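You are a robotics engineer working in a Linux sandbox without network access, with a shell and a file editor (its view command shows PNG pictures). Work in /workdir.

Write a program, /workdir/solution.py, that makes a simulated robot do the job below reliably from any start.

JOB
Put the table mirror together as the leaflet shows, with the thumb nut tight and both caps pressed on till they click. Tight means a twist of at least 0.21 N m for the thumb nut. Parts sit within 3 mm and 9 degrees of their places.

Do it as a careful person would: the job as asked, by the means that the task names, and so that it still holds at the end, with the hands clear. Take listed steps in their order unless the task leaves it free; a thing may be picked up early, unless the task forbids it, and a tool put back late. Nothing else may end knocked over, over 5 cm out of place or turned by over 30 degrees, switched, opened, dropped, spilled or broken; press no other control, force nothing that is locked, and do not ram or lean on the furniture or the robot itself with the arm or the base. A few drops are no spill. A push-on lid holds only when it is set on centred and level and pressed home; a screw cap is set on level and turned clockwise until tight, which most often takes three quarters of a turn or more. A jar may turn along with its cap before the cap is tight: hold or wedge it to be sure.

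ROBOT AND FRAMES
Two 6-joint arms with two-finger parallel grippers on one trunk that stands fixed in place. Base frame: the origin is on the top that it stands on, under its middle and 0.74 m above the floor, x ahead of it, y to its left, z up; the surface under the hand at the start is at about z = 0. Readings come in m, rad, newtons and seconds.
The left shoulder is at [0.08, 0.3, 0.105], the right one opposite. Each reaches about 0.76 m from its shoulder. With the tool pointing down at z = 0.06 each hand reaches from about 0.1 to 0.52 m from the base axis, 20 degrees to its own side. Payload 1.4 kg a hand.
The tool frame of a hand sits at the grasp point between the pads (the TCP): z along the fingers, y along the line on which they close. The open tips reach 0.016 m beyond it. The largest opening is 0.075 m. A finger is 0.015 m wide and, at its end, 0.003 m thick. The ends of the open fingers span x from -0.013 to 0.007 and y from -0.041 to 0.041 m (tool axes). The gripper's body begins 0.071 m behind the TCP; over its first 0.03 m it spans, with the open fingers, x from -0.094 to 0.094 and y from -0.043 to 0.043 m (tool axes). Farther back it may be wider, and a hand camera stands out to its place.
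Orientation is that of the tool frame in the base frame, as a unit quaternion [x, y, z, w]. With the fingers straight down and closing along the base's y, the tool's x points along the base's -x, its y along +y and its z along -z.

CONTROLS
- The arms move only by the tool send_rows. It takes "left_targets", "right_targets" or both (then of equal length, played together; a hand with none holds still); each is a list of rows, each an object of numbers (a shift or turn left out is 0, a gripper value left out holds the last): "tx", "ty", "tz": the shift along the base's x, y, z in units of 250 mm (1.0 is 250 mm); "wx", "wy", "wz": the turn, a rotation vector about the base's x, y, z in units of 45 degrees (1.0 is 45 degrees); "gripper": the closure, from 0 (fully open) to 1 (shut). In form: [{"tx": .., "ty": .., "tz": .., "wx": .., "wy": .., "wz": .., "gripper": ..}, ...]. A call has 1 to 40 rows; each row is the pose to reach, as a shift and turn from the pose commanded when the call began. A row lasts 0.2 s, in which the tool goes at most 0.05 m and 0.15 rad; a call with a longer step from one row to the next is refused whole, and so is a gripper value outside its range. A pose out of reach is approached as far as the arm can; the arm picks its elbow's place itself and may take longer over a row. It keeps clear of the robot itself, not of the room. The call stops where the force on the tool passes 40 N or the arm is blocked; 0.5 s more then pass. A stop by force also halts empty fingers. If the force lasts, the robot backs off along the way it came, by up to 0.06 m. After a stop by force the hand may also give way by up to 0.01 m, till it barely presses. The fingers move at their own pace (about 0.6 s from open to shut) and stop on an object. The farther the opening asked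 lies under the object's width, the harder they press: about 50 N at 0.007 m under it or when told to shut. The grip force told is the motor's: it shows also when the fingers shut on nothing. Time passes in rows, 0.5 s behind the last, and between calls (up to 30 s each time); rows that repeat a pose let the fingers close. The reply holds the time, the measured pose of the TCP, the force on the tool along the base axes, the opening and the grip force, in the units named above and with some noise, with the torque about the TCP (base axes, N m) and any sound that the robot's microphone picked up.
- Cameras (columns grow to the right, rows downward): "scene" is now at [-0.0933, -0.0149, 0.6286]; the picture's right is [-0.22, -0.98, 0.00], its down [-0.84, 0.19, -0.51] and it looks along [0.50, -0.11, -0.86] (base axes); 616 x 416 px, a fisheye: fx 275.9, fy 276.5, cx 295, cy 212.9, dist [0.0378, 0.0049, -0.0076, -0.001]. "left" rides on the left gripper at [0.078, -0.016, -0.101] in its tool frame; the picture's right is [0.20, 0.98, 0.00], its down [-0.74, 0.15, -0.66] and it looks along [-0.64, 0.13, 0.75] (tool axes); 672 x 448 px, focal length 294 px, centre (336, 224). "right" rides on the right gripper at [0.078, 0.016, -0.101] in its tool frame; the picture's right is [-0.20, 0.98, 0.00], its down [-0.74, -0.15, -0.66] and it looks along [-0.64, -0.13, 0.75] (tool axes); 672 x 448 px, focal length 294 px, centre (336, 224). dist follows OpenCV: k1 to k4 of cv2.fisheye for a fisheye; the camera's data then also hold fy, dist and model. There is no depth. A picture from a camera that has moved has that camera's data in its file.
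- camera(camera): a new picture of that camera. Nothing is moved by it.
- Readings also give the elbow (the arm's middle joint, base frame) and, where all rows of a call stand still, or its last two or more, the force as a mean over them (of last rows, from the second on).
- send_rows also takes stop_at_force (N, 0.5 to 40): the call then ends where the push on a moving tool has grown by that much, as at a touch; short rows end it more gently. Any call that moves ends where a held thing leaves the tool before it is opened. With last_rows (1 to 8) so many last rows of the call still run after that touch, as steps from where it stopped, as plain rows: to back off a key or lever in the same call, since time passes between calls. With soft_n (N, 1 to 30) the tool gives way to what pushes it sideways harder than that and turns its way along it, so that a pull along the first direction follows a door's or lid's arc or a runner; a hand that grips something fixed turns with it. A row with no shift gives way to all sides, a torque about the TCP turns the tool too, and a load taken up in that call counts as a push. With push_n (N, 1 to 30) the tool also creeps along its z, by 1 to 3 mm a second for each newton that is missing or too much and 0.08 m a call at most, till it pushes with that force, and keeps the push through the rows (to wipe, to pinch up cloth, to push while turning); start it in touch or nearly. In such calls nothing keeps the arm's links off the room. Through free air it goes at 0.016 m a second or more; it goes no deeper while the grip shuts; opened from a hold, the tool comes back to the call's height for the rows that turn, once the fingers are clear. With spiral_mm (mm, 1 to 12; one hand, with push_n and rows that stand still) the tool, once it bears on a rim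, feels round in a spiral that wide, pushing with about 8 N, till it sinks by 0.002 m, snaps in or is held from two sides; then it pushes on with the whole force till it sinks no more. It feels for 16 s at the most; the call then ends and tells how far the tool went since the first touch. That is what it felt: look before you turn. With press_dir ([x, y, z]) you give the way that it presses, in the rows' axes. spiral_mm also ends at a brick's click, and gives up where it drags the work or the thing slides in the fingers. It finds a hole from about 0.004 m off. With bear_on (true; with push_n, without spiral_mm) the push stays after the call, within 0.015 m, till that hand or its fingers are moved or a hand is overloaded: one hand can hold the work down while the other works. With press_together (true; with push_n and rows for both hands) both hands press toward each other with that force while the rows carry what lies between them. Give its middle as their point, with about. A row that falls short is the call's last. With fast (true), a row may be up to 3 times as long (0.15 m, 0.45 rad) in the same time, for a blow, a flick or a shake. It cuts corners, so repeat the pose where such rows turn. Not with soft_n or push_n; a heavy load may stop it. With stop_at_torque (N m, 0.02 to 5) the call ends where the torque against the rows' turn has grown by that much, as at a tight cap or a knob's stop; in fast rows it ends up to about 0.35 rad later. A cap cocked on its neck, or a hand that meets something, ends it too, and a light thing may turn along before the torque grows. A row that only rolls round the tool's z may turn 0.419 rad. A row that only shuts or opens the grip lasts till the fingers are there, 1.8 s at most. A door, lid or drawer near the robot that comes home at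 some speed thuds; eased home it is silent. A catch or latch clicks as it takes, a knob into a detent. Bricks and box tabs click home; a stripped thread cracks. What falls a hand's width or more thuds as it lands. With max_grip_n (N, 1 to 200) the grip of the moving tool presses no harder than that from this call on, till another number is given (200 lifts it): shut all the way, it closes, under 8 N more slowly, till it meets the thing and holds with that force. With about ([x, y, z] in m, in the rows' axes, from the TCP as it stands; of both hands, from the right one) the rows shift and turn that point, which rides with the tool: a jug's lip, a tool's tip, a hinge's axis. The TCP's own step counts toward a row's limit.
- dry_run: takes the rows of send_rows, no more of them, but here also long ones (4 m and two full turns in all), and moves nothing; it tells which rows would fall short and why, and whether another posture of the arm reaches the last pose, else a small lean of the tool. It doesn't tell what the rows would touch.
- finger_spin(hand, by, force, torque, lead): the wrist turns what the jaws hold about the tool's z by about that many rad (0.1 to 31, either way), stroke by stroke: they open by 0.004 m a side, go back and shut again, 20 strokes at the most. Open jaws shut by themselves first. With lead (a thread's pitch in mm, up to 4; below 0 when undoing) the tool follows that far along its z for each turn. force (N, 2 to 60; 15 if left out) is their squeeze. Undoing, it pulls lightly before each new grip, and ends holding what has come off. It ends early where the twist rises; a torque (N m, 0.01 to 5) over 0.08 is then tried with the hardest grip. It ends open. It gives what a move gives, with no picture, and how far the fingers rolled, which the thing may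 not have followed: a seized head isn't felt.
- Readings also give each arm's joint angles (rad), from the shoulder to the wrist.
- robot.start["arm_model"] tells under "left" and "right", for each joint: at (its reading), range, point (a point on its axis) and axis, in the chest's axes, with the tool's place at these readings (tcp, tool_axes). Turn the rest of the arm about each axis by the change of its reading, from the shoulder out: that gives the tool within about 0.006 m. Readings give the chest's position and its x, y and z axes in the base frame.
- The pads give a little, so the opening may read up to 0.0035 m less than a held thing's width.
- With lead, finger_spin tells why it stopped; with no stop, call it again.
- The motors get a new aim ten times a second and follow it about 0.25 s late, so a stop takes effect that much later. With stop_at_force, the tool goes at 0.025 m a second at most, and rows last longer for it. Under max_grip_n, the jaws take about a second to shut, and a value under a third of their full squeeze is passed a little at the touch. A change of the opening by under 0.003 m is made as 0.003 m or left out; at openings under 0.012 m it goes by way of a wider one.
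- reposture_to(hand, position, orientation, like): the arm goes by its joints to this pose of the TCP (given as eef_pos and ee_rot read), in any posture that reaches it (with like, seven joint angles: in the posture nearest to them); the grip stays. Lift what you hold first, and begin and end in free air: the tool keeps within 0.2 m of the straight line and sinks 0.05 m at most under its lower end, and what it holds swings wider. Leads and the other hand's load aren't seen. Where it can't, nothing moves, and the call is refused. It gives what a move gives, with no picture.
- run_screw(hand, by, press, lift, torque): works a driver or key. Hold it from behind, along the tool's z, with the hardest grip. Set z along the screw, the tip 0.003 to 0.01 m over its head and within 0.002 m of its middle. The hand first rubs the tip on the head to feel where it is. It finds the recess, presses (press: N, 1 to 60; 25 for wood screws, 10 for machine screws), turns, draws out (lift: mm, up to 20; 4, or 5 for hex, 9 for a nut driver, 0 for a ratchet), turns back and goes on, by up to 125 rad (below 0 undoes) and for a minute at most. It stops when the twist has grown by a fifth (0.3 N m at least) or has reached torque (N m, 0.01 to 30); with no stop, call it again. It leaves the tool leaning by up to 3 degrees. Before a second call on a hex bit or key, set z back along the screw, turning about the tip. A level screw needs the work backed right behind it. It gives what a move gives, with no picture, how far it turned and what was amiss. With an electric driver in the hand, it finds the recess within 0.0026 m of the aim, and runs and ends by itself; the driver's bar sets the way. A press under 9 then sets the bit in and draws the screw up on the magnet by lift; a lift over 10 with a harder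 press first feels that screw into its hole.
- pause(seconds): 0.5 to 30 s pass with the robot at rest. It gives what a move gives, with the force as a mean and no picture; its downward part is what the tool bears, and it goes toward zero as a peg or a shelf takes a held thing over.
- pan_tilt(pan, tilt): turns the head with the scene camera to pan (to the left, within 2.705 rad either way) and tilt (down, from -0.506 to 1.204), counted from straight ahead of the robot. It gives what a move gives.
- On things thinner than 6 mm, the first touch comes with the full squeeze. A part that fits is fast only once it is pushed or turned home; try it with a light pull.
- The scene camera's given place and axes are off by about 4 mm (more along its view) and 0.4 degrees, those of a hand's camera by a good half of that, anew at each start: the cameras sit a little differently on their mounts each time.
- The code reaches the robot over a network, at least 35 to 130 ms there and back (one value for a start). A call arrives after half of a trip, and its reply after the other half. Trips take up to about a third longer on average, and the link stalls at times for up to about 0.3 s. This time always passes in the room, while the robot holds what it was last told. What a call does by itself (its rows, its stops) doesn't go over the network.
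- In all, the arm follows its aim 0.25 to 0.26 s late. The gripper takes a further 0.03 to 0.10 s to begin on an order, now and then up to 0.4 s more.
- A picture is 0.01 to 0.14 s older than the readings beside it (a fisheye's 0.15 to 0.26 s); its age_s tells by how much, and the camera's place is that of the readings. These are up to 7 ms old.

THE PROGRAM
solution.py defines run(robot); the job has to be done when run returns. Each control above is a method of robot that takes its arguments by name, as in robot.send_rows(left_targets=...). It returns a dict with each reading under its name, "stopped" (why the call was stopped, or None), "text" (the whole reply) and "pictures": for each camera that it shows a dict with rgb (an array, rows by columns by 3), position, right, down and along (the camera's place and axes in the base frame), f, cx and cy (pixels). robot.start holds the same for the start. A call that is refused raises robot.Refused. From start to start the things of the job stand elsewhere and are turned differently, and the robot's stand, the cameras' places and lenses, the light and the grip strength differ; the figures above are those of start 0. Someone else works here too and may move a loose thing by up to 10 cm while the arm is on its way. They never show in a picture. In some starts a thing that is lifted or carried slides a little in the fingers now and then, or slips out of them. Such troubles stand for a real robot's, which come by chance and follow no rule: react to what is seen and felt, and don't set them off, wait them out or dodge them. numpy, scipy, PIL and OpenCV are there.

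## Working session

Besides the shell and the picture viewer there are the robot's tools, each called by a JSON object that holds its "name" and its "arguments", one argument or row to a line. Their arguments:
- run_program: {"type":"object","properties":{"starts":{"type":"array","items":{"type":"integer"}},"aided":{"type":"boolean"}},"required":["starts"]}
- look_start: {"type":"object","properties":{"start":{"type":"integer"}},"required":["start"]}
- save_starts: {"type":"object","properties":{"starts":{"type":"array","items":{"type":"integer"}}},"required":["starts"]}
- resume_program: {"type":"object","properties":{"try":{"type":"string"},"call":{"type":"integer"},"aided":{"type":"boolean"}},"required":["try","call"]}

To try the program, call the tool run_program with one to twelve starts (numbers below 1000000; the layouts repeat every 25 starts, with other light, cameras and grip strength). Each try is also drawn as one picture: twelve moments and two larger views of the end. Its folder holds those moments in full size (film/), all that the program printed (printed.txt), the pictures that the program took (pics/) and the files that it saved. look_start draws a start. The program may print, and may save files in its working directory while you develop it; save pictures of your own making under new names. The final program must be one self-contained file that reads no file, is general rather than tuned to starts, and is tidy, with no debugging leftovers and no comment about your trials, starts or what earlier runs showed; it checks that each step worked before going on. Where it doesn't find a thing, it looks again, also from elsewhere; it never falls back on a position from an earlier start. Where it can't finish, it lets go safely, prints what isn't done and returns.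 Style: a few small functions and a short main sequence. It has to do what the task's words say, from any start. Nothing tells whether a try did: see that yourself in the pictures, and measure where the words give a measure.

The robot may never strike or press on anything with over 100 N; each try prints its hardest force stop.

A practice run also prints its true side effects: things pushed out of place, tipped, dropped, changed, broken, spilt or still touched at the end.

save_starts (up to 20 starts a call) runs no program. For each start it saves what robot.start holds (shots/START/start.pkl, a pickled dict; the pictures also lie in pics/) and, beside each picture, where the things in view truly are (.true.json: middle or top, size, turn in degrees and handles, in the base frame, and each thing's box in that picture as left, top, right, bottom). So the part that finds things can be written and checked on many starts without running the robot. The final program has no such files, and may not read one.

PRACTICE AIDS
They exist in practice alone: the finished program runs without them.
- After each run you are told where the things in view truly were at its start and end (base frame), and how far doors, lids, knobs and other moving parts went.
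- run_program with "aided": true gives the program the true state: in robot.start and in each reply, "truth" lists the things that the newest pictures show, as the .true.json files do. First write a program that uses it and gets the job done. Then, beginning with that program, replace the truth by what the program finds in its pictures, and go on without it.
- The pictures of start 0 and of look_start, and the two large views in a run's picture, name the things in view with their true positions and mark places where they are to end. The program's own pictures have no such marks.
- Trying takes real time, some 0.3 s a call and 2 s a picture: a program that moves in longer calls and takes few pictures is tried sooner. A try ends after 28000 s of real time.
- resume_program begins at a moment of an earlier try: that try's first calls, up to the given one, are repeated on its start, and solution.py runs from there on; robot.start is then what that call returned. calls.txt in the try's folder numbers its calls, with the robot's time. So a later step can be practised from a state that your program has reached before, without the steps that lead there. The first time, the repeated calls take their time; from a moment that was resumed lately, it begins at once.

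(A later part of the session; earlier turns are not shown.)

```bash
cd /workdir; cat src/d_belief.py src/e_vision.py src/f_hand.py
```

```text
# ---------------------------------------------------------------- what is where

class Belief:
    """Kalman filter over a tree of frames and the joints' error terms, six numbers each."""

    def __init__(self):
        self.value, self.parent, self.rows, self.arms = {}, {}, {}, {}
        self.cov = np.zeros((0, 0))

    def define(self, name, value, sigma, parent=None):
        """Enters a frame or term anew, with nothing known of it but this."""
        if name not in self.rows:
            self.rows[name] = slice(len(self.cov), len(self.cov) + 6)
            self.cov = np.pad(self.cov, (0, 6))
        self.value[name], self.parent[name] = value, parent
        self.cov[self.rows[name]] = self.cov[:, self.rows[name]] = 0
        self.loosen(name, sigma)

    def saved(self):
        return dict(self.value), self.cov.copy()

    def loosen(self, name, sigma, along=np.eye(4)):
        """Allows for an unseen motion of a frame, about and along the axes of a pose within it."""
        self.cov[self.rows[name], self.rows[name]] += covariance(sigma, along)

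    def fade(self, name, kept, sigma, home=np.eye(4)):
        """Lets a frame drift toward a new random pose within its play."""
        self.value[name] = home @ frame(*np.split(unframe(inv(home) @ self.value[name]) * kept, 2))
        self.cov[self.rows[name]] *= kept
        self.cov[:, self.rows[name]] *= kept
        self.loosen(name, sigma * np.sqrt(1 - kept ** 2))

    def locate(self, name):
        """Pose of a frame in the room, and how it depends on the filter's state."""
        if name is None:
            return np.eye(4), np.zeros((6, len(self.cov)))
        pose, jacobian = self.locate(self.parent[name])
        if name in self.arms:
            arm = self.arms[name]
            q = arm.q + arm.bend(arm.q)
            tool = arm.forward(q)
            pose, jacobian, joints = pose @ tool, adjoint(inv(tool)) @ jacobian, arm.jacobian(q)
            for term, factor in arm.terms(arm.q):
                jacobian[:, self.rows[term]] += joints * factor
        jacobian = adjoint(inv(self.value[name])) @ jacobian
        jacobian[:, self.rows[name]] += np.eye(6)
        return pose @ self.value[name], jacobian

    def pose(self, name):
        return self.locate(name)[0]

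    def relate(self, origin, name):
        """Pose of one frame as seen from another, and how it depends on the state."""
        (a, by_a), (b, by_b) = self.locate(origin), self.locate(name)
        return inv(a) @ b, by_b - adjoint(inv(b) @ a) @ by_a

    def doubt(self, origin, name):
        jacobian = self.relate(origin, name)[1]
        return jacobian @ self.cov @ jacobian.T + 1e-12 * np.eye(6)

    def settle(self, origin, name, pose, information):
        """Takes in a measurement, given the most likely relative pose that follows from it."""
        gain = self.cov @ self.relate(origin, name)[1].T
        doubt = self.doubt(origin, name)
        for _ in range(3):
            change = gain @ np.linalg.solve(doubt, unframe(inv(self.relate(origin, name)[0]) @ pose))
            for key, rows in self.rows.items():
                value, step = self.value[key], change[rows]
                self.value[key] = value + step if value.ndim == 1 else value @ frame(step[:3], step[3:])
        self.cov -= gain @ np.linalg.solve(np.eye(6) + information @ doubt, information) @ gain.T
        self.cov = (self.cov + self.cov.T) / 2

    def insist(self, origin, name, pose, sigma, along=np.eye(4)):
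        """Takes in that one frame has this pose as seen from another."""
        now, doubt, noise = self.relate(origin, name)[0], self.doubt(origin, name), covariance(sigma, along)
        step = doubt @ np.linalg.solve(doubt + noise, unframe(inv(now) @ pose))
        self.settle(origin, name, now @ frame(step[:3], step[3:]), inv(noise))

    def lineage(self, name):
        """A frame and all those that it rides on."""
        return [] if name is None else [name] + self.lineage(self.parent[name])

    def attach(self, name, parent):
        """From now on the frame rides with another parent."""
        pose, jacobian = self.relate(parent, name)
        change = np.eye(len(self.cov))
        change[self.rows[name]] = jacobian
        self.value[name], self.parent[name], self.cov = pose, parent, change @ self.cov @ change.T


# ---------------------------------------------------------------- pictures

# Warmth is log(red / blue) less that of the table: none of a class, full from, full up to, none again.
WARMTH = {"orange": (0.4, 0.8, 9, 10), "wood": (0.3, 0.6, 1.1, 1.5), "cream": (0.06, 0.2, 0.5, 0.7),
          "paper": (0.19, 0.28, 1.5, 2), "grey": (0.02, 0.1, 0.3, 0.45), "metal": (-0.2, -0.1, 0.25, 0.4),
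          "table": (-0.25, -0.15, 0.08, 0.18)}
DARK = 45  # no edge can be asked for where the picture is darker than this
COMPASS = ring(1, 0)[:, :2]
BALL = np.vstack([ring(np.cos(angle), np.sin(angle)) for angle in np.linspace(-1.2, 1.2, 5)])
# Of the points on a thing's rim: the share that lies on an edge, and their count. Evidence counts all its edges.
Fit = collections.namedtuple("Fit", "pose information share count evidence")


def blocked(solids, pose, points, margin):
    """Which of the camera's sight lines to these points pass through one of the solids."""
    back = inv(pose)
    eye, points, hit = back[:3, 3], carry(back, points), np.zeros(len(points), bool)
    rays = (points - eye) / norm(points - eye, axis=1)[:, None]
    for planes, corners in solids:
        middle = corners.mean(0)
        near = ~hit & (norm(np.cross(rays, middle - eye), axis=1) < norm(corners - middle, axis=1).max() + 2 * MM)
        if near.any():
            a = planes[:, :3] @ eye + planes[:, 3] - margin
            b = points[near] @ planes[:, :3].T + planes[:, 3] - margin
            crossing = a / np.where(a == b, 1e-12, a - b)
            enter = np.where((a > 0) & (b <= 0), crossing, 0).max(1)
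            leave = np.where((a <= 0) & (b > 0), crossing, 1).min(1)
            hit[near] = (enter < leave) & ~((a > 0) & (b > 0)).any(1)
    return hit


def read(image, pixels):
    """The image's values at these places."""
    flat = pixels.reshape(-1, 2).astype(np.float32)
    grid = np.pad(flat, ((0, 1024 - len(flat) % 1024), (0, 0))).reshape(-1, 1024, 2)
    values = cv2.remap(image, grid, None, cv2.INTER_LINEAR, borderMode=cv2.BORDER_REPLICATE)
    return values.reshape((-1,) + image.shape[2:])[:len(flat)].reshape(pixels.shape[:-1] + image.shape[2:])


class View:
    """One picture. Points and poses are given in its camera's frame."""

    def __init__(self, camera, picture):
        self.camera, self.dist = camera, picture.get("dist")
        self.rgb = picture["rgb"].astype(np.float32)
        self.focal = np.array([picture["f"], picture.get("fy", picture["f"])])
        self.centre = np.array([picture["cx"], picture["cy"]]) - 0.5
        self.smooth = cv2.GaussianBlur(self.rgb, (0, 0), 0.7)
        self.warmth = np.log((self.smooth[..., 0] + 4) / (self.smooth[..., 2] + 4))
        self.things, self.balls, self.slopes, self.colours, self.fits = {}, np.zeros((0, 4)), {}, {}, {}

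    def grain(self):
        """How much the colour changes from pixel to pixel where there is no edge."""
        return np.median(norm(self.slope(np.mgrid[9:600:9, 9:400:9].T, X[:2], 0.6)[0], axis=-1))

    def project(self, points):
        radius = norm(points[..., :2], axis=-1, keepdims=True) + 1e-9
        angle = np.minimum(np.arctan2(radius, points[..., 2:]), 1.45)
        bent = np.tan(angle) if self.dist is None else angle * np.polyval([*self.dist[::-1], 1], angle ** 2)
        return points[..., :2] / radius * bent * self.focal + self.centre

    def inside(self, pixels):
        return ((pixels > 3) & (pixels < np.array(self.rgb.shape[1::-1]) - 4)).all(-1)

    def likeness(self, colour):
        if colour not in self.colours:
            self.colours[colour] = np.interp(self.warmth, WARMTH[colour], [0, 1, 1, 0]).astype(np.float32)
        return self.colours[colour]

    def slope(self, pixels, normals, blur):
        """The colour's change across and along edges with these normals."""
        if blur not in self.slopes:
            image = cv2.GaussianBlur(self.rgb, (0, 0), blur)
            self.slopes[blur] = [cv2.Sobel(image, cv2.CV_32F, k, 1 - k) / 8 for k in (1, 0)]
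        gx, gy = (read(image, pixels) for image in self.slopes[blur])
        nx, ny = normals[..., :1], normals[..., 1:]
        return gx * nx + gy * ny, gx * ny - gy * nx

    def visible(self, points, name=None, pose=None):
        """Which points show, with the named thing at this pose and all else where it is believed."""
        shows = self.inside(self.project(points)) & (points[:, 2] > 0.03)
        length = norm(points, axis=1)[:, None]
        along = np.clip(points / length @ self.balls[:, :3].T, 0, length)
        shows &= (norm(self.balls[:, :3], axis=1) ** 2 - along * (2 * points / length @ self.balls[:, :3].T - along)
                  > self.balls[:, 3] ** 2).all(1)
        for other, place in self.things.items():
            if other != name and shows.any():
                shows[shows] = ~blocked(shape_of(other).solids, place, points[shows], 0.3 * MM)
        if name is not None and shows.any():
            shows[shows] = ~blocked(shape_of(name).solids, pose, points[shows], -0.2 * MM)
        return shows

    def presence(self, name, pose=None):
        """How much of what should show of a thing has its colour; 1 if hardly any of it should show."""
        shape, pose = shape_of(name), self.things[name] if pose is None else pose
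        points = carry(pose, shape.paint[::len(shape.paint) // 300 + 1])
        points = points[self.visible(points, name, pose)]
        return read(self.likeness(shape.colour), self.project(points)).mean() if len(points) > 15 else 1

    def cover(self):
        """Where the robot and the known things fill the picture."""
        cover = np.pad(np.zeros_like(self.warmth)[1:-1, 1:-1], 1, constant_values=1)
        hulls = [carry(pose, corners) for name, pose in self.things.items() for _, corners in shape_of(name).solids]
        hulls = [(hull[::len(hull) // 12 + 1, None] + hull).reshape(-1, 3) / 2 if len(hull) < 20 else hull for hull in hulls]
        for points in hulls + [ball[:3] + ball[3] * BALL for ball in self.balls]:
            if points[:, 2].max() > 0.02:
                cv2.fillConvexPoly(cover, cv2.convexHull(np.int32(self.project(points[points[:, 2] > 0.02]).round())), 1)
        return cover

    def rater(self, name):
        """Gives a function that tells how much the picture looks like a thing at a pose, shifted in many ways."""
        shape, cover = shape_of(name), self.cover()
        like = self.likeness({"grey": "metal"}.get(shape.colour, shape.colour))
        inner = like * (1 - cover) + 0.3 * cover
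        outer = np.maximum(self.likeness("table"), 0.8 * (1 - like))
        paint = shape.paint[np.random.default_rng(0).integers(len(shape.paint), size=60)]

        def rate(pose, shifts):
            rating, live = np.zeros(len(shifts)), np.arange(len(shifts))
            for count in (3, 10, 60):
                pixels = self.project(shifts[live, None] + carry(pose, paint[:count]))
                filled = read(inner, pixels).mean(1)
                live, pixels, filled = (values[filled > 0.4] for values in (live, pixels, filled))
            colour = np.median(read(self.smooth, pixels), axis=1)[:, None, None]
            pixels = self.project(shifts[live, None] + carry(pose, shape.hull))
            gap = np.maximum(2.5, shape.grain * self.focal[0] / norm(shifts[live] + pose[:3, 3], axis=1))
            rim = np.take_along_axis(pixels, np.argmax(pixels @ COMPASS.T, 1)[..., None], 1) + COMPASS * gap[:, None, None]
            sides = np.roll(rim, -1, 1) - rim
            rim, length = rim[:, :, None] + sides[:, :, None] * [[0.15], [0.5], [0.85]], norm(sides, axis=-1)
            contrast = np.clip(abs(np.log((colour + 8) / (read(self.smooth, rim) + 8))).max(-1) / 0.12, 0, 1)
            apart = np.where(read(cover, rim) > 0.5, 0.6, read(outer, rim) * contrast).mean(-1)
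            rating[live] = filled * ((apart * length).sum(1) / length.sum(1)) ** 2
            return rating

        return rate

    def outline(self, name, pose):
        """Points on a thing's visible edges, their normals in the picture, which are its rim, and how much each tells."""
        shape = shape_of(name)
        facing = np.einsum("eij,ej->ei", shape.faces, inv(pose)[:3, 3] - shape.edges[:, 0])
        ends = self.project(carry(pose, shape.edges))
        length = np.minimum(norm(ends[:, 1] - ends[:, 0], axis=1), 400) * (facing.prod(1) <= 0)
        total = np.cumsum(length)
        marks = np.arange(0.5, total[-1], max(1.5, total[-1] / 1000))
        edge = np.searchsorted(total, marks)
        run = shape.edges[edge, 1] - shape.edges[edge, 0]
        points = shape.edges[edge, 1] - run * ((total[edge] - marks) / length[edge])[:, None]
        shows = np.flatnonzero(self.visible(carry(pose, points), name, pose))
        shows = shows[::len(shows) // 300 + 1]
        edge, run, points = edge[shows], run[shows], points[shows]
        seen = carry(pose, points)
        aside = np.cross(seen, run @ pose[:3, :3].T)
        aside *= (norm(seen, axis=1) / norm(aside, axis=1) / self.focal[0])[:, None]
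        left, right = (blocked(shape.solids, pose, 3 * (seen + k * aside), 0) for k in (-1, 1))
        ahead = self.project(carry(pose, points + 1e-3 * run)) - self.project(seen)
        normals = ahead[:, ::-1] * [1, -1] / norm(ahead, axis=1)[:, None]
        outward = np.sum(normals * (self.project(seen + aside) - self.project(seen)), 1) * (0.5 - right)
        rim = ~(left & right) & shape.painted[edge]
        for other, place in self.things.items():
            if other != name and shape.colour == shape_of(other).colour == "orange":
                rim &= ~blocked(shape_of(other).solids, place, 3 * seen, 0)
        return points, normals * np.where(outward < 0, -1, 1)[:, None], rim, rim + shape.stress[edge]

    def motion(self, points, pose):
        """Pixels of a thing's points, and how they move with a small motion of the thing."""
        pixels = self.project(carry(pose, points))
        nudged = self.project(carry(pose @ frame(np.eye(6, 3) * 1e-6, np.eye(6, 3, -3) * 1e-6), points))
        return pixels, np.moveaxis(nudged - pixels, 0, -1) * 1e6

    def align(self, group, pose, doubt):
        """Tries many poses, within the doubt, of a frame that carries a group of things.

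        Gives the one that suits the picture best, how many pixels were in doubt, and roughly what it tells.
        """
        marks = []
        for name, place in group.items():
            points, normals, rim, _ = (part[::len(part) // 80 + 1] for part in self.outline(name, place))
            marks.append((carry(inv(pose) @ place, points), normals, rim, np.full(len(rim), kind(name))))
        points, normals, rim, kinds = map(np.concatenate, zip(*marks))
        if rim.sum() < 8:
            return pose, 0, None
        motion, root, rng = self.motion(points, pose)[1], np.linalg.cholesky(doubt), np.random.default_rng(0)
        reach, best, share = np.median(norm(motion @ root, axis=(1, 2))), np.zeros((1, 6)), 1
        while reach * share > 1.5:
            blur, count = min(4, round(reach * share / 6 + 0.8)), int(np.clip(100 * reach * share, 500, 2000))
            tries = np.r_[best, best[rng.integers(len(best), size=count)] + 1.3 * share * rng.normal(size=(count, 6))]
            moved = self.project(carry(pose @ frame(*np.split(tries @ root.T, 2, 1)), points))
            across, along = (norm(part, axis=-1) for part in self.slope(moved, normals, blur))
            score = np.clip((across - along) * blur / 8, 0, 1)
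            for name in set(kinds[rim]) - {"hand"}:
                like, own = self.likeness(SHAPES[name].colour), rim & (kinds == name)
                inner, outer = (read(like, moved[:, own] + normals[own] * k * (blur + 1)) for k in (-1, 1))
                score[:, own] += inner - outer / 2
            best, share = tries[np.argsort(0.004 * (tries ** 2).sum(1) - score.mean(1))[:6]], share * 0.5
        rows = np.einsum("ni,nij->nj", normals, motion)
        return pose @ frame(*np.split(root @ best[0], 2)), reach, rows.T @ rows / len(rows) / 2 ** 2

    def nearest_edges(self, pixels, normals, reach):
        """Offsets to the likeliest edges along the normals, and how clear these are."""
        steps = np.arange(-reach - 0.5, reach + 0.51, 0.5)
        apart = pixels[:, None] - pixels
        beside = (norm(apart, axis=-1) < 5) & (abs((apart * normals).sum(-1)) < 0.8) & (normals @ normals.T > 0.85)
        across, along = (norm(np.tensordot(np.float32(beside / beside.sum(1)[:, None]), part, 1), axis=-1) for part in
                         self.slope(pixels[:, None] + steps[:, None] * normals[:, None], normals[:, None], 0.6))
        across = cv2.GaussianBlur(across, (3, 1), 0, borderType=cv2.BORDER_REPLICATE)
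        before, here, after = across[:, :-2], across[:, 1:-1], across[:, 2:]
        peak = (here > before) & (here >= after) & (here > 2.2 * self.grain) & (along[:, 1:-1] < 0.6 * here)
        best = np.arange(len(pixels)), np.argmax(peak * np.sqrt(here) * np.exp(-1.4 * (steps[1:-1] / reach) ** 2), 1)
        finer = 0.25 * (before - after) / np.minimum(before - 2 * here + after, -1e-6)
        return steps[1:-1][best[1]] + finer[best] * peak[best], (peak * np.minimum(here / 8, 1))[best]

    def fit(self, name, believed, doubt, start):
        """Fits a thing's edges to the picture, or gives None if hardly any of them should show."""
        pose, reach, _ = self.align({name: start}, start, doubt)
        drawn, (points, normals, rim, tells), first = pose, self.outline(name, pose), min(2 + reach / 2, 5)
        for reach in (first, first, 3, 2.5, 2, 2)[2 * (first < 3):]:
            if len(points) and abs(self.project(carry(pose, points)) - self.project(carry(drawn, points))).max() > 1.5:
                drawn, (points, normals, rim, tells) = pose, self.outline(name, pose)
            if np.count_nonzero(tells) < 12:
                return None
            pixels, motion = self.motion(points, pose)
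            offset, clear = self.nearest_edges(pixels, normals, reach)
            sigma = np.hypot(0.3, 0.15 * MM * self.focal[0] / norm(carry(pose, points.mean(0)[None])))
            weight = clear / (1 + (offset / (0.25 * reach)) ** 2) / sigma ** 2 / (1 + len(points) / 20)
            rows = np.c_[np.einsum("ni,nij->nj", normals, motion), rim, offset]
            sums = rows.T @ (rows * weight[:, None])
            sums -= np.outer(sums[6], sums[6]) / (sums[6, 6] + 0.25 ** -2)  # blur may swell or shrink the rim
            information, stiffness = sums[:6, :6], inv(doubt)
            step = np.linalg.solve(information + stiffness, sums[:6, 7] - stiffness @ unframe(inv(believed) @ pose))
            pose = pose @ frame(step[:3], step[3:])
        found = (clear > 0) * np.clip(2 - 1.6 * abs(offset - rows[:, :6] @ step), 0, 1)
        lit = (found > 0) | (np.max([read(self.smooth, pixels + k * normals) for k in (-2, 2)], (0, 2)) > DARK)
        return Fit(pose, information, found @ tells / (lit @ tells + 1e-9), sum(lit * tells > 0) + 1e-9, lit @ (found - 0.4))


def between(stops, count):
    """Evenly spaced points from each stop to the next."""
    return np.vstack([np.linspace(a, b, count) for a, b in zip(stops, stops[1:])])


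# Balls (middle and radius) that cover the gripper behind its fingers, and the mast of the head.
PALM = np.array([(x, y, -85, 17) for x in (-80, -55, -30, -5) for y in (-27, -9, 9, 27)]
                + [(-44, 0, -115, 36), (-44, 0, -145, 36), (15, 0, -112, 20), (45, 0, -116, 20)]) * MM
# The robot keeps its body clear of the fingers as if they were fully open.
SPREAD = np.array([(x, y * sign, z) for x, y, z in ((-94, 64, -88), (-42, 64, -88), (10, 64, -88), (-64, 60, -50), (7, 60, -50),
                                                    (-15, 44, -10), (0, 40, 14)) for sign in (-1, 1)]) * MM
MAST = np.linspace((0, 0, 0, 0.048), (-0.08, 0, 0.4, 0.03), 12)
FINGER_POINTS = np.vstack([between(np.r_[loop, loop[:1]], 2 + int(np.ptp(loop[:, 0]) / 12))
                           for loop in between(FINGER_LOOPS, 3).reshape(-1, 4, 3)[1::2]]) * MM
PLAY = spread(0.4, 0.08)
REACH = np.array([0.4, 0.4, 0.35, 0.25, 0.2, 0.12])  # about how far a turn of each joint moves the hand


def closure(opening):
    return float(np.clip(1 - opening / OPEN, 0, 1))


class Arm(Linkage):
    """One arm with its gripper. q are its readings; angles are what the joints truly have."""

    def __init__(self, start, side, belief):
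        super().__init__(start, side)
        self.side, self.belief, self.held, self.snags = side, belief, None, []
        self.q, self.opening = self.inverse(self.start_tool), start[side + "_grip_width"]
        self.heading, self.slack, self.pressed, self.refuge = np.zeros(6), np.zeros(6), np.zeros(6), self.q
        picture = start["pictures"][side]
        self.mount = inv(self.start_tool) @ camera_pose(picture)
        belief.arms[side] = self
        belief.define(side + " base", frame(), spread(0, 0))
        belief.loosen(side + " base", spread(3, [0.7, 1.2, 0.7]), frame(self.pivots[0]))
        belief.define(side + " offset", np.zeros(6), np.array([15, 15, 18, 60, 50, 50]) * 1e-3)
        belief.define(side + " sag", np.array([0, 0.8, 2.5, 6, 9, 1]) * 1e-3, np.array([0.1, 1, 1, 3, 3, 1]) * 1e-3)
        belief.define(side + " slack", -np.array([2.5, 0.8, 0.5, 0.5, 1, 1]) * 1e-3, np.r_[1.5, [0.7] * 5] * 1e-3)
        belief.define(side, frame(), PLAY, side + " base")
        belief.define(side + " camera", self.mount, spread(2, 0.3), side)
        belief.define("hand " + side, frame(), spread(0.15, 0.1), side)

    def terms(self, q):
        return (self.side + " offset", 1), (self.side + " sag", self.gravity(q)), (self.side + " slack", self.slack)

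    def bend(self, q):
        """True joint angles less the readings."""
        return sum(self.belief.value[term] * factor for term, factor in self.terms(q))

    def angles(self):
        return self.q + self.bend(self.q)

    def tool_at(self, angles):
        return self.belief.value[self.side + " base"] @ self.forward(angles) @ self.belief.value[self.side]

    def solve(self, tool):
        return self.inverse(inv(self.belief.value[self.side + " base"]) @ tool @ inv(self.belief.value[self.side]))

    def room_to_move(self, angles):
        return self.leeway(angles - self.bend(self.q))

    def moved(self, q):
        """Takes in new readings."""
        change, self.q = q - self.q, q
        self.slack = np.clip(self.slack + change / np.maximum(-self.belief.value[self.side + " slack"], 1e-3), -1, 1)
        self.belief.fade(self.side, np.exp(-min(norm(change), 0.01) * 8 - norm(change) * 3), PLAY)

    def balls(self, angles):
        """Middles and radii of balls over base and upper arm (8), forearm (8), wrist, palm and camera."""
        links, share = self.links(angles), np.eye(6)
        limbs = np.r_[share[:1], between(share[1:4], 7), share[4:5]] @ carry(links, self.pivots[:, None])[..., 0, :]
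        motor = carry(links[..., 3, :, :], self.pivots[4:5] + 0.07 * X)
        hand = np.r_[PALM, np.c_[carry(self.mount, square(9, 9, -12) * MM), [14 * MM] * 4]]
        middles = np.concatenate([limbs, motor, carry(self.tool_at(angles), hand[:, :3])], -2)
        return middles, np.r_[[0.05] * 8, [0.042] * 8, 0.035, hand[:, 3]]
```

```bash
cd /workdir; cat src/g_world.py
```

```text
# ---------------------------------------------------------------- the world

LOOSE = ("foot", "crossbar", "column", "cap 1", "cap 2", "nut")
FIXED = ("leaflet", "rack", "holder")
STORED = {"post 1": ("holder", frame([0.033, 0, 0.008])), "post 2": ("holder", frame([-0.033, 0, 0.008])),
          "mirror": ("rack", frame(Z * 0.08))}
WIDTH = {"foot": 10, "column": 25.5, "crossbar": 23, "nut": 29, "post": 16, "mirror": 12.6, "cap": 22.8}
IN_STAND, SEATED = spread([0.6, 0.4, 0.3], [1, 0.6, 0.7]), spread([0.5, 0.5, 1.2], [1.5, 1.5, 2.5])
ON_TABLE = spread([3, 3, 0.1], [0.1, 0.1, 3])
PADS = frame(Z * 8 * MM)
PARK = np.array([0, -0.6, 1.8, 1.33, np.pi / 2, 0])
ABSENT = 0.3  # a thing is gone if less than this share of it shows in its colour


class World:
    """The robot with all that it knows of the room."""

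    def __init__(self, robot):
        self.robot, self.belief, self.rng = robot, Belief(), np.random.default_rng(0)
        self.arms = {side: Arm(robot.start, side, self.belief) for side in SIDES}
        self.missing, self.unsure, self.handled, self.done = set(LOOSE + FIXED), set(), set(), set()
        self.places = [arm.start_tool[:3, 3] for arm in self.arms.values()] + [(-0.08, 0.44, 0), (-0.08, -0.44, 0)]
        self.tints, self.plays, self.last_seen, self.guesses, self.clicked, self.setbacks = {}, {}, {}, [], False, 0
        self.belief.define("head", frame(), spread(0, 0))
        self.belief.define("scene camera", frame(), spread([4, 4, 6], 0.5), "head")
        for name in FIXED + LOOSE:
            self.put(name, frame())
        for name, (stand, pose) in STORED.items():
            self.mount(name, stand, pose)

    def poses(self, *without):
        """Where all things are that have been found, but for these and what rides on them."""
        return {name: self.belief.pose(name) for name in (*FIXED, *LOOSE, *STORED)
                if self.missing.union(without).isdisjoint(self.belief.lineage(name))}

    def riders(self, name):
        """Where the things are that sit on one, as seen from it."""
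        return {other: self.belief.relate(name, other)[0] for other in SEATS
                if name in self.belief.lineage(other)[1:] and other not in self.missing}

    def offset(self, name, goal):
        return unframe(inv(goal) @ self.belief.pose(name))

    def load(self, arm):
        """Points all over what an arm holds, in the tool's frame."""
        return arm.held and np.vstack([carry(self.belief.relate(arm.side, name)[0], shape_of(name).points[::12])
                                       for name in (arm.held, *self.riders(arm.held))])

    def handle(self, name):
        """What a thing is taken by: the foot by the nut, once that is tight."""
        return "nut" if name == "foot" and "nut" in self.done else kind(name)

    def holder(self):
        return next((arm for arm in self.arms.values() if arm.held), None)

    def partner(self, arm):
        return self.arms[SIDES[arm.side == "left"]]

    def put(self, name, pose, sigma=ON_TABLE):
        """Enters a thing as resting on the table."""
        self.belief.define(name, pose, spread(0, 0))
        self.belief.loosen(name, sigma, level(pose))

    def mount(self, name, parent, pose):
        """Enters a thing as sitting on another, with some play."""
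        self.plays[name] = IN_STAND if parent in FIXED else SEATED, pose
        self.belief.define(name, pose, self.plays[name][0], parent)

    def lose(self, name):
        self.put(name, self.belief.pose(name))
        self.missing.add(name)
        self.unsure.discard(name)
        if not any(name in self.belief.lineage(step)[1:] for step in self.done):
            self.done.discard(name)

    def unsettle(self, name, size):
        """Allows for a thing to have slid by about so many millimetres, in the ways that it can."""
        belief, parent, upright = self.belief, self.belief.parent[name], level(self.belief.pose(name))
        if parent in self.arms:
            belief.loosen(name, size * spread([0, 0, 1.5], 0), upright)
            belief.loosen(name, size * spread([0.25, 0.03, 0.25], [0.1, 0.5, 0.1]), inv(belief.value[name]) @ PADS)
        elif parent:
            belief.fade(name, 1 / (1 + size ** 2), *self.plays[name])
            belief.loosen(name, size * spread([0.1, 0.1, 0.4], 0.4) * (size > 5 and name not in self.done))
        else:
            belief.loosen(name, size * spread([1, 1, 0], [0, 0, 1.5]), upright)

    def jostle(self, size):
        """Allows for the foot to have been pushed, and for the posts on it to have shifted in their play."""
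        for name in {"foot", "post 1", "post 2"} & self.done:
            self.unsettle(name, size)

    # ------------------------------------------------------------ seeing

    def view(self, camera, picture=None):
        """Makes a picture ready for measuring, with all that may hide a thing in it."""
        picture = picture or self.robot.camera(camera=camera)["pictures"][camera]
        belief, view = self.belief, View(camera + " camera", picture)
        told = camera_pose(picture)
        if camera == "scene" and norm(unframe(inv(told) @ belief.value["head"])) > 2e-3:
            belief.define("head", told, spread(1, 0.15))
        self.arrange(view)
        if camera not in self.tints:
            table = np.mgrid[0.1:0.55:0.01, -0.35:0.35:0.01, 0:1].reshape(3, -1).T
            table = carry(inv(view.pose), table)
            self.tints[camera] = np.percentile(read(view.warmth, view.project(table[view.visible(table)])), 30)
        view.warmth -= self.tints[camera]
        return view

    def arrange(self, view, posture=None):
        """Tells a view where everything is; with a posture, as its own arm would see it from there."""
        own = self.arms.get(kind(view.camera))
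        view.pose = self.belief.pose(view.camera) if posture is None else own.tool_at(posture) @ own.mount
        back = inv(view.pose)
        view.things = {name: back @ pose for name, pose in {**self.poses(), "stand": frame()}.items()}
        view.balls = np.c_[carry(back, MAST[:, :3]), MAST[:, 3]]
        for side, arm in self.arms.items():
            angles = posture if arm is own and posture is not None else arm.angles()
            tool = view.things["palm " + side] = back @ arm.tool_at(angles)
            for k, flip in enumerate((np.eye(4), np.diag([1.0, -1, 1, 1]))):
                view.things[f"finger {side} {k}"] = tool @ flip @ frame(Y * arm.opening / 2)
            middles, radii = arm.balls(angles)
            view.balls = np.r_[view.balls, np.c_[carry(back, middles), radii][:14 if arm is own else None]]

    def recall(self, view, saved):
        self.belief.value, self.belief.cov = dict(saved[0]), saved[1].copy()
        self.arrange(view)

    def astray(self, camera):
        """About how far off a camera's sight lines may be, in radians."""
        return np.sqrt(np.diag(self.belief.doubt("scene camera", camera)) @ [16, 16, 4, 1, 1, 0.3])

    def regain(self, view, base, names):
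        """Roughly lays the things that ride on a frame onto the picture, all as one."""
        believed, doubt = self.belief.relate(view.camera, base)[0], self.belief.doubt(view.camera, base)
        pose, _, information = view.align({name: view.things[name] for name in names}, believed, doubt)
        if information is not None:
            self.belief.settle(view.camera, base, pose, information)
            self.arrange(view)

    def fit(self, view, name):
        """The best fit of a thing near where it is believed to be, or None if it is hardly in sight."""
        believed, doubt = self.belief.relate(view.camera, name)[0], self.belief.doubt(view.camera, name)
        swing = np.sqrt(doubt[5, 5])
        fits = [view.fit(name, believed, doubt, believed @ spin(k * swing))
                for k in ((0, -1, 1) if swing > 6 * DEG else (0,))]
        return max(filter(None, fits), key=lambda fit: fit.share, default=None)

    def seek(self, view, name, near):
        """Looks for a clearly better fit than this one, as if the thing had slid by more and more."""
        before, bases = self.belief.saved(), set(self.belief.lineage(name)[1:]) & {*LOOSE, *STORED}
        for size in (3, 9, 20):
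            for other in bases | {name}:
                self.unsettle(other, size if other == name else min(size, 5))
            if size > 3 and self.riders(name) and self.belief.parent[name] is None:
                self.regain(view, name, [name, *self.riders(name)])
            fit = self.fit(view, name)
            if (fit and fit.share > max(near.share + 0.08, 0.62 + 3 / fit.count) and fit.count > 0.6 * near.count
                    and (size == 3 or view.presence(name, fit.pose) > 0.45)):
                return fit
            self.recall(view, before)
        return near

    def measure(self, view, name, needed=False):
        """Fits one thing. Gives whether it was found, or None where too little of it should show."""
        fit = self.fit(view, name)
        if fit and fit.share < 0.78 and fit.count > (25 if needed else 70 if self.belief.parent[name] is None else np.inf):
            fit = self.seek(view, name, fit)
        view.fits[name] = fit
        if fit and fit.share > 0.62 + 3 / fit.count:
            self.belief.settle(view.camera, name, fit.pose, fit.information)
            self.arrange(view)
            return True
        return False if fit and fit.count > 25 else None

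    def measure_all(self, view, needed=()):
        """Measures the things that are near enough, the most telling first. The fitted mirror swings too freely."""
        distance = {name: norm(view.things[name][:3, 3]) for name in self.poses("leaflet", *self.done & {"mirror"})}
        standing = [name for name in distance if self.belief.parent[name] not in self.arms]
        names = [name for name in distance if distance[name] < max(0.4, 1.6 * view.pose[2, 3])]
        names.sort(key=lambda name: -len(shape_of(name).paint) / distance[name] ** 2)
        before, astray = self.belief.saved(), standing and self.astray(view.camera) > 0.025
        if astray:
            self.regain(view, "scene camera", standing)
        seen = {name: self.measure(view, name, name in needed) for name in names}
        if astray and not any(map(seen.get, standing)):
            self.recall(view, before)
            return {name: self.measure(view, name, True) for name in names if name in needed}
        return {name: self.measure(view, name) if astray and found is False else found for name, found in seen.items()}

    def look(self, arm, *needed):
        """Measures with a hand's camera, and makes sure that the needed things are still there."""
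        view = self.view(arm.side)
        seen = self.measure_all(view, needed)
        for name in needed:
            loose = seen.get(name) is False and name not in FIXED and self.belief.parent[name] is None
            amiss = loose and (view.fits[name].share < 0.45 or view.presence(name) < 0.85)
            if not seen.get(name) and name != arm.held and (amiss or view.presence(name) < ABSENT):
                self.unsure |= set(self.belief.lineage(name)) & {name, "foot"}
                raise Trouble(f"the {name} is not where it should be")

    # ------------------------------------------------------------ moving

    def take(self, reply):
        """Takes in the readings of a reply."""
        self.clicked |= bool(re.search(r"heard:.*(snap|click)", reply["text"]))
        for side, arm in self.arms.items():
            tool = arm.forward(np.array(reply[side + "_joint angles"])[arm.used])
            tool[:3, 3] = reply[side + "_eef_pos"]
            arm.moved(arm.inverse(tool))
            arm.opening = reply[side + "_grip_width"]
        return reply

    def command(self, arm, rows, **options):
        """Sends rows to one arm, and makes sure that it still has what it held."""
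        reply = self.take(self.robot.send_rows(**{arm.side + "_targets": rows}, **options))
        if reply["stopped"] or "push_n" in options:
            arm.heading, arm.pressed = np.zeros(6), np.zeros(6)
        if arm.held and arm.opening < 0.4 * WIDTH[kind(arm.held)] * MM:
            name, arm.held = arm.held, None
            self.last_seen[name] = self.belief.pose(name)[:3, 3]
            self.lose(name)
            raise Trouble(f"the {name} has slipped out of the fingers")
        if reply["stopped"] and not options or "would meet" in reply["text"]:
            arm.snags.append(arm.angles())
            raise Trouble(f"the {arm.side} arm was stopped")
        return reply

    def grip(self, arm, opening):
        self.command(arm, [{"gripper": closure(opening)}] * 3)

    def send(self, arm, aims, opening, options):
        """Sends rows through these poses, the first of which is the one now commanded."""
        poses = [aims[0]]
        for aim in aims[1:]:
            poses += list(line(poses[-1], aim, 0.045))
        poses += poses[-1:] * 2
        for first in range(0, len(poses) - 1, 40):
            origin, rows = poses[first], []
            for pose in poses[first + 1:first + 41]:
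                row = np.r_[(pose - origin)[:3, 3] / 0.25, unframe(pose @ inv(origin))[3:] / (45 * DEG)]
                rows.append(dict(zip(("tx", "ty", "tz", "wx", "wy", "wz"), row.tolist())))
            if opening is not None:
                rows[0]["gripper"] = closure(opening)
            reply = self.command(arm, rows, **options)
            if reply["stopped"]:
                break
        return reply

    def follow(self, arm, path, opening=None, press=False, **options):
        """Leads an arm through true joint angles, aiming ahead of each joint by its friction."""
        anchor = arm.angles() + arm.pressed
        path, headings = np.r_[[anchor], path], [arm.heading]
        for angles in path[1:]:
            turned = (abs(angles - anchor) > 5e-4) | ((angles - anchor) * headings[-1] > 0)
            headings.append(np.where(turned, np.sign(angles - anchor), headings[-1]))
            anchor = np.where(turned, angles, anchor)
        slack = self.belief.value[arm.side + " slack"]
        aims = path - arm.bend(path) + slack * (arm.slack - headings) + arm.friction(path) * headings
        reply = self.send(arm, arm.forward(np.clip(aims, *(arm.limits + [0.004, -0.004]).T)), opening, options)
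        arm.slack = np.where(abs(np.diff(path, axis=0)).sum(0) > 0.02, headings[-1], arm.slack)
        if not reply["stopped"]:
            if not (press or arm.pressed.any()) and abs(path - path[0]).max() < 0.2:
                overshoot = (arm.angles() - path[-1]) * headings[-1] * (headings[-1] * arm.heading < 0)
                arm.drag *= 1 - np.clip(0.2 * overshoot / arm.friction(path[-1]), -0.2, 0.2)
            arm.heading, arm.pressed = headings[-1], (path[-1] - arm.angles()) * press
        return reply

    def glide(self, arm, goal, pace=0.015, **options):
        """Moves the tool straight to a true pose."""
        path = arm.solve(line(arm.tool_at(arm.angles() + arm.pressed), goal, pace))
        if arm.room_to_move(path).min() < 0.01:
            raise Trouble(f"the {arm.side} arm is at the end of its reach")
        return self.follow(arm, path, **options)

    def rise(self, arm, height):
        """Lifts the tool straight up, or draws it back along itself where it can go no higher."""
        tool = self.belief.pose(arm.side)
        goals = frame(Z * height) @ tool, tool @ frame(-Z * height)
        self.glide(arm, goals[int(arm.room_to_move(arm.solve(goals[0])) < 0.02)])

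    def back_off(self, arm):
        """Goes a little way back toward where the arm last stood free, or up if it stands there."""
        way = arm.refuge - arm.angles()
        if norm(way * REACH) < 0.01:
            return self.rise(arm, 0.02)
        self.follow(arm, [arm.angles() + way * min(1, 0.03 / norm(way * REACH))])

    def travel(self, arm, goal, opening=None):
        """Takes an arm round all obstacles to these joint angles."""
        room, widths = Room(self, self.poses(arm.held)), list({arm.opening, opening or arm.opening})
        for margin in (14, 9, 5, 5, 5):
            stops = room.route(arm, goal, widths, self.load(arm), margin * MM)
            if stops:
                break
            if margin == 5:
                self.back_off(arm)
        else:
            raise Trouble(f"no free way for the {arm.side} arm")
        path = []
        for a, b in zip(stops, stops[1:]):
            path += list(np.linspace(a, b, int(norm((b - a) * REACH) / 0.03) + 2)[1:]) + [b]
        if arm.held:
            self.unsettle(arm.held, 3)
        self.follow(arm, path, opening)
        arm.refuge = goal

    def approach(self, arm, goal, opening=None):
        """The same, with the other arm out of the way."""
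        self.park(self.partner(arm))
        self.travel(arm, goal, opening)

    def park(self, *arms):
        for arm in arms or self.arms.values():
            if norm(arm.angles() - PARK) > 0.1:
                if not arm.held and arm.opening < 0.032:
                    self.grip(arm, arm.opening + 0.02)
                self.travel(arm, PARK, None if arm.held else OPEN)
```

```bash
cd /workdir; cat src/h_plan.py
```

```text
# ---------------------------------------------------------------- planning

def behind_leaflet(world, points):
    """Where the wall may be: just behind the leaflet, but no nearer than the hands were at the start."""
    leaflet = world.belief.pose("leaflet")
    hands = [carry(inv(leaflet) @ arm.start_tool, SPREAD)[:, 1].max() - 0.01 for arm in world.arms.values()]
    return ((points[..., :2] - leaflet[:2, 3]) @ leaflet[:2, 1] > max(0.115, *hands)) & ("leaflet" not in world.missing)


def from_shoulders(world, points):
    """How far points are from the upright axis of the nearer arm."""
    return np.min([norm(points[..., :2] - arm.pivots[0, :2], axis=-1) for arm in world.arms.values()], 0)


class Room:
    """Height map of what stands on the table, grown cell by cell so that balls can be looked up."""

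    CELL, CORNER, SIZE = 2.5 * MM, np.array([-0.35, -0.8]), (540, 640)

    def __init__(self, world, poses):
        self.world = world
        heights = self.walls(world) * np.int16(1000)
        for name, pose in {**poses, "stand": frame()}.items():
            points = carry(pose, shape_of(name).points)
            np.maximum.at(heights, self.cells(points), (points[:, 2] / MM).astype(np.int16))
        maps, kernels = [heights], [cv2.getStructuringElement(k, (3, 3)) for k in (cv2.MORPH_CROSS, cv2.MORPH_RECT)]
        for k in range(28):
            maps.append(cv2.dilate(maps[-1], kernels[k % 2]))
        self.maps = np.array(maps)

    @classmethod
    def cells(cls, points):
        cells = np.clip(np.round((points[..., :2] - cls.CORNER) / cls.CELL), 0, np.array(cls.SIZE) - 1).astype(int)
        return cells[..., 0], cells[..., 1]

    @classmethod
    def walls(cls, world):
        """Bars the space behind the leaflet, and all that is not near a place where a thing has been."""
        outside = np.ones(cls.SIZE, np.uint8)
        cv2.fillConvexPoly(outside, cv2.convexHull(np.int32(np.c_[cls.cells(np.array(world.places))[::-1]])), 0)
        grid = np.moveaxis(np.indices(cls.SIZE), 0, -1) * cls.CELL + cls.CORNER
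        return (cv2.distanceTransform(outside, cv2.DIST_L2, 5) * cls.CELL > 0.15) | behind_leaflet(world, grid)

    def above(self, points, radii):
        """Height of balls over what is under or beside them."""
        growth = np.clip(np.ceil(radii / self.CELL - 0.01), 0, len(self.maps) - 1).astype(int)
        return points[..., 2] - self.maps[(growth, *self.cells(points))] * MM

    def free(self, arm, angles, margin, opening, load=None, other=None):
        """Which postures keep this margin to the room, and are clear of the robot itself."""
        margin = np.reshape(margin, (-1, 1))
        points = [(FINGER_POINTS + Y * width / 2) * [1, sign, 1] for width in np.ravel(opening) for sign in (-1, 1)]
        tools, (middles, radii) = arm.tool_at(angles), arm.balls(angles)
        points = carry(tools, np.vstack(points + ([] if load is None else [load])))
        free = (self.above(points, margin) > margin - 2 * MM).all(1)
        for wide, deep in ((0.6, 1), (0.85, 0.8), (1, 0.53)):
            free &= (self.above(middles[:, 4:], wide * (radii[4:] + margin)) > deep * (radii[4:] + margin)).all(1)
        partner = self.world.partner(arm)
        fixed = np.r_[np.column_stack(partner.balls(partner.angles() if other is None else other)), MAST]
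        fixed[:-len(MAST), 3] += np.where(np.arange(len(fixed) - len(MAST)) < 8, 0.012, 0.028)
        points = np.hstack([carry(tools, SPREAD), points[:, ::12]])
        middles, radii = np.hstack([middles, points]), np.r_[radii, np.full(points.shape[1], 0.005)]
        gaps = cdist(middles.reshape(-1, 3), fixed[:, :3]) - fixed[:, 3]
        free &= (gaps.min(1).reshape(len(angles), -1) > radii + 0.012 + margin).all(1)
        own = norm(middles[:, 16:, None] - middles[:, None, :6], axis=-1).min(2) - radii[0] - radii[16:]
        return free & (own > 0.002).all(1) & (arm.room_to_move(angles) > 0.035)

    def route(self, arm, goal, opening, load, margin):
        """Joint waypoints from the arm's posture to the goal, or None. Trees grow from both ends till they meet."""
        ends, rng = np.array([arm.angles(), goal]), self.world.rng

        def advance(start, end):
            angles = np.linspace(start, end, int(norm((end - start) * REACH) / 0.008) + 2)
            away = cdist(angles * REACH, ends * REACH).min(1)
            free = self.free(arm, angles, np.clip(0.2 * away, 2 * MM, margin), opening, load) | (away < 8 * MM)
            return angles[np.argmin(np.r_[free[1:], False])]

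        def grow(tree, target):
            branch = tree[cdist([branch[-1] * REACH for branch in tree], [target * REACH]).argmin()]
            tree.append(branch + [advance(branch[-1], target)])
            return tree[-1]

        def shortened(stops):
            kept = [0]
            while kept[-1] < len(stops) - 1:
                kept.append(next((k for k in range(len(stops) - 1, kept[-1] + 1, -1)
                                  if np.allclose(advance(stops[kept[-1]], stops[k]), stops[k])), kept[-1] + 1))
            return [stops[k] for k in kept]

        trees, target = [[[end]] for end in ends], goal
        for k in range(200):
            near, far = trees[k % 2], trees[1 - k % 2]
            out = grow(near, target)
            back = grow(far, out[-1])
            if np.allclose(out[-1], back[-1]):
                return shortened((out + back[-2::-1])[::-1 if k % 2 else 1])
            target = far[rng.integers(len(far))][-1] + rng.normal(size=6) * rng.uniform(0.05, 0.3)
        return None


def grasps(name, height, yaws, pitches, x=0, back=0):
    """Tool poses in a part's frame, by style and by the part's symmetry; x and height are the pads'."""
    return [turns(name) @ frame(np.array([x, 0, height]) * MM, Z * yaw * DEG) @ spin(np.pi - pitch * DEG, Y)
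            @ frame(-Z * (8 + back) * MM) for yaw in yaws for pitch in pitches]


def askew(styles):
    """The same grasps with the pads at a slant, for tight corners. The part swings square as they close."""
    slanted = [(style, spin(yaw * DEG) @ style @ PADS @ spin(roll * DEG, X) @ inv(PADS))
               for style in styles for roll in (-18, -9, 0, 9, 18) for yaw in range(-24, 25, 8)]
    return [new for old, new in slanted if old[0, :, 1] @ new[0, :, 1] > np.cos(18.5 * DEG)]


# The grasps in which a part can be fitted, and those that only serve to bring it nearer or to right it.
FITTING = {
    "foot": grasps("foot", 50, range(0, 180, 20), (0, 20, 35)),
    "column": grasps("column", 33, [15], (0, 15, 30, 45)),
    "crossbar": grasps("crossbar", 9.5, [0], (0, 12, -15)) + grasps("crossbar", 11, [0], (24, 36, -30)),
    "nut": grasps("nut", 11, [15], [0]),
    "post": grasps("post", 42, [0, 90], (0, 15, 25, 35, 45, -20, -35)),
    "mirror": grasps("mirror", 0, [0], (0, 15, 25, 35, 45, -20, -35), back=8)
    + grasps("mirror", 0, [0], (25, 40, 55, -30), back=35),
    "cap": grasps("cap", 12, [0], (15, 22, 30, -20, -32)) + grasps("cap", 13, [0], (38, 45)),
}
STEEP = [sign * pitch for pitch in (50, 70, 90, 140, 160, 180) for sign in (1, -1)]
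MAKESHIFT = {
    "foot": [],
    "column": grasps("column", 30, [15], STEEP[:6], back=3) + askew(grasps("column", 33, [15], (45, -40))),
    "crossbar": grasps("crossbar", 18, range(0, 360, 90), (0, 20, 40), x=80) + grasps("crossbar", 18, [90], STEEP, 80, 3),
    "nut": grasps("nut", 11, [15], [20]) + grasps("nut", 6, [15], STEEP, back=3)
    + askew(grasps("nut", 12.5, [15], (30, 43, -30, -40))),
    "post": grasps("post", 48, [0, 90], STEEP[:6], back=3),
    "mirror": [],
    "cap": grasps("cap", 10, [0], STEEP + [115, -115], back=3)
    + askew(grasps("cap", 13, [0], (32, 45, -35)) + grasps("cap", 10, [0], (55, 90, 125, -55, -90, -125, 145, -145), back=4)),
}
GRASPS = {name: np.array(FITTING[name] + MAKESHIFT[name]) for name in FITTING}
# How a part can rest on the table: tipped by so many degrees toward a direction; and how much further
# it may be tipped when it is let go.
RESTS = {"foot": ([(0, 0)], 0), "column": ([(0, 15), (90, 15)], 10), "crossbar": ([(0, 90), (90, 90), (180, 90)], 15),
         "nut": ([(0, 15), (90, 15), (180, 15)], 15), "post": ([(0, 0), (90, 0), (90, 90)], 4), "mirror": ([], 0),
         "cap": ([(0, 0), (90, 0), (180, 0)], 15)}
# The steps in the leaflet's order: what the part sits on, its seat there (x, z), and its way into the seat.
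SEATS = {"column": ("foot", 0, 16, 71), "crossbar": ("foot", 0, 66, 21), "nut": ("foot", 0, 75.7, 11.3),
         "post 1": ("crossbar", 80, 9.7, 22), "post 2": ("crossbar", -80, 9.7, 22), "mirror": ("crossbar", 0, 95.5, 22),
         "cap 1": ("post 1", 0, 94, 8), "cap 2": ("post 2", 0, 94, 8)}
STEPS = ("foot", *SEATS)
DEPTH = {"holder": 18, "rack": 12}
REST = {"nut": 7.7 * MM, "cap": 1 * MM}  # how far over its seat a part rests till it is turned or pressed
HOVER = 10 * MM
EASY = 3  # the usual effort of a step
RELAY = 3  # the effort of setting a part down on the way and taking it anew
BLIND = 9  # the effort of working on a cap with the mirror between it and the camera


def seat_on_parent(step):
    """The x axes of the posts and caps point toward the mirror."""
    _, x, z, _ = SEATS[step]
    return frame(np.array([x, 0, z]) * MM, Z * np.pi * (x > 0))


def seat_on_foot(step):
    return frame() if step == "foot" else seat_on_foot(SEATS[step][0]) @ seat_on_parent(step)


def seat(world, step):
    """Where a part belongs now. The mirror goes between the tops of the posts, however these lean."""
    if step == "mirror":
        a, b = ((world.belief.pose(post) @ frame(Z * 0.102))[:3, 3] for post in ("post 1", "post 2"))
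        return frame((a + b) / 2 - Z * 0.0162, Z * np.arctan2(a[1] - b[1], a[0] - b[0]))
    return world.belief.pose(SEATS[step][0]) @ seat_on_parent(step)


def lift_for(world, name):
    """How far a part must rise to be clear of what it stands on or in."""
    parent = world.belief.parent[name]
    return (0 if parent is None else DEPTH.get(parent) or SEATS[name][3]) * MM + HOVER


def gape(name):
    """How far the fingers open beside a part, or beside the nut on the foot."""
    return (WIDTH["nut" if name == "foot" else kind(name)] + 20) * MM


def styles_of(world, name):
    """The grasps for a part as it is now."""
    if world.handle(name) == kind(name):
        return GRASPS[kind(name)]
    return world.belief.value["nut"] @ GRASPS["nut"][0].reshape(2, -1, 4, 4).swapaxes(0, 1)


def effort(arm, name, poses, holds, lift, room=None):
    """How awkward it is to hold a part at these poses and straight above; infinite where it can't be."""
    tools = poses @ holds
    costs, fine = np.full(tools.shape[:-2], np.inf), (tools[..., 2, 2] < -0.5) & (abs(tools[..., 2, 1]) < 0.4)
    if not fine.any():
        return costs
    tools = tools[fine]
    low, high = arm.solve(tools), arm.solve(frame(Z * lift) @ tools)
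    leeway = np.minimum(arm.room_to_move(low), arm.room_to_move(high))
    cost = np.where(leeway > 0.05, 0.08 / np.clip(leeway - 0.03, 0.01, 0.4), np.inf)
    cost += np.interp(norm(tools[:, :2, 3] - arm.pivots[0, :2], axis=-1), [0.1, 0.19, 0.8], [2, 0.3, 1.2])
    cost += 1.5 * (1 + tools[:, 2, 2]) + 0.3 * (tools[:, 2, 0] > 0.1) + 2 * abs(tools[:, 2, 1])
    cost += sum(3 * np.exp(-(norm(low - snag, axis=-1) / 0.4) ** 2) for snag in arm.snags)
    for angles, margin, penalty in ((low, 0, np.inf), (high, 0, np.inf), (low, 3 * MM, 1)):
        live = np.isfinite(cost)
        if room and live.any():
            free = room.free(arm, angles[live], margin, (WIDTH[kind(name)] * MM, gape(name)), other=PARK)
            cost[live] += np.where(free, 0, penalty)
    costs[fine] = cost
    return costs + BLIND * (kind(name) == "cap") * (poses[..., 2, 3] > 0.1) * (holds[..., 0, 0] > 0.5)


def efforts(world, name, poses, lift, room=None, seating=False, thorough=False):
    """Effort of holding a part at these poses, by arm and style of grasp. A cap is seated across the mirror."""
    styles, count = styles_of(world, name)[:, ::1 + (seating and kind(name) == "cap")], len(FITTING[kind(name)])
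    costs = np.full(poses.shape[:-2] + (2, len(styles)), np.inf)
    for group in (slice(count), slice(count, count if seating else None)):
        if thorough or np.isinf(costs).all():
            costs[..., group] = np.stack([effort(arm, name, poses[..., None, None, :, :], styles[group], lift, room).min(-1)
                                          for arm in world.arms.values()], -2)
    costs[..., count:] += 1
    return costs + 2 * RELAY * np.maximum(0, np.arccos(np.clip(-styles[:, 0, 2, 2], -1, 1)) - 1)


def seat_efforts(world, step, seats, room=None):
    return efforts(world, step, seats, SEATS[step][3] * MM + HOVER, room, seating=True)


def pick_efforts(world, name, poses, thorough=False):
    """The same for taking a part from among things at these poses."""
    room = Room(world, {other: pose for other, pose in poses.items() if name not in world.belief.lineage(other)})
    return efforts(world, name, poses[name], lift_for(world, name), room, thorough=thorough)


def least(costs):
    return costs.min((-1, -2))


def step_effort(step, picks, seats):
    """Effort of a whole step. Posts and mirror can't be set down on the way."""
    direct = least(picks + seats)
    return direct if step in STORED else np.minimum(direct, least(picks) + least(seats) + RELAY)


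def spots(world, name, room, yaws, rest=np.eye(4)):
    """Places on a grid at which a part would rest on free table."""
    places = np.mgrid[0.1:0.5:0.02, -0.36:0.37:0.02, 0:1].reshape(3, -1).T
    places = frame(places[:, None], np.outer(yaws, Z) * DEG).reshape(-1, 4, 4)
    points = carry(places @ rest, shape_of(name).hull) * [1, 1, 0]
    points = np.concatenate([points * share + places[:, None, :3, 3] * (1 - share) for share in (1, 0.6, 0.2)], 1)
    return places[((from_shoulders(world, points) > 0.11) & (room.above(points, np.array(0.015)) >= 0)).all(1)]


def site_effort(world, site, steps, picks):
    """Effort of these steps with the foot at a site, undoing them in thought from the last to the first."""
    start = world.poses()
    poses = {**start, **{step: site @ seat_on_foot(step) for step in STEPS[:STEPS.index(steps[-1]) + 1]}}
    room, total = Room(world, poses), 0
    if not all(room.free(arm, PARK[None], 15 * MM, OPEN, other=PARK) for arm in world.arms.values()):
        return np.inf
    for step in reversed(steps):
        if np.isfinite(total):
            poses[step] = start[step]
            seats = seat_efforts(world, step, site @ seat_on_foot(step), Room(world, poses))
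            total += step_effort(step, pick_efforts(world, step, poses), seats)
    if np.isfinite(total) and not np.allclose(site[:2, 3], start["foot"][:2, 3]):
        total += least(picks["foot"] + pick_efforts(world, "foot", poses))
    return total


def choose_site(world, steps):
    """Where the foot should stand so that these steps are within easy reach, or None if no place suits."""
    picks = {name: pick_efforts(world, name, world.poses(*steps[:k])) for k, name in enumerate(steps)}
    picks["foot"] = pick_efforts(world, "foot", world.poses())
    here = world.belief.pose("foot") @ turns("foot")[:1 if world.riders("foot") else 2]
    if world.done and site_effort(world, here[0], steps, picks) < EASY * len(steps):
        return here[0]
    sites = np.r_[here, spots(world, "foot", Room(world, world.poses("foot")), range(0, 360, 15))]
    costs = -1.0 * (np.arange(len(sites)) < len(here))
    for step in sorted(steps, key=lambda step: step not in STORED):
        live = np.isfinite(costs)
        if live.any():
            costs[live] += step_effort(step, picks[step], seat_efforts(world, step, sites[live] @ seat_on_foot(step)))
    tried = [(np.inf, -1)]
    while np.isfinite(costs.min()) and len(tried) < 80 and np.isfinite([cost for cost, _ in tried]).sum() < 6:
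        k = costs.argmin()
        tried.append((site_effort(world, sites[k], steps, picks), k))
        costs[norm((sites - sites[k])[:, :2] @ [0.06, 0, 0, 1], axis=1) < 0.03] += 0.5
        costs[k] = np.inf
    cost, k = min(tried)
    return sites[k] if np.isfinite(cost) else None
```

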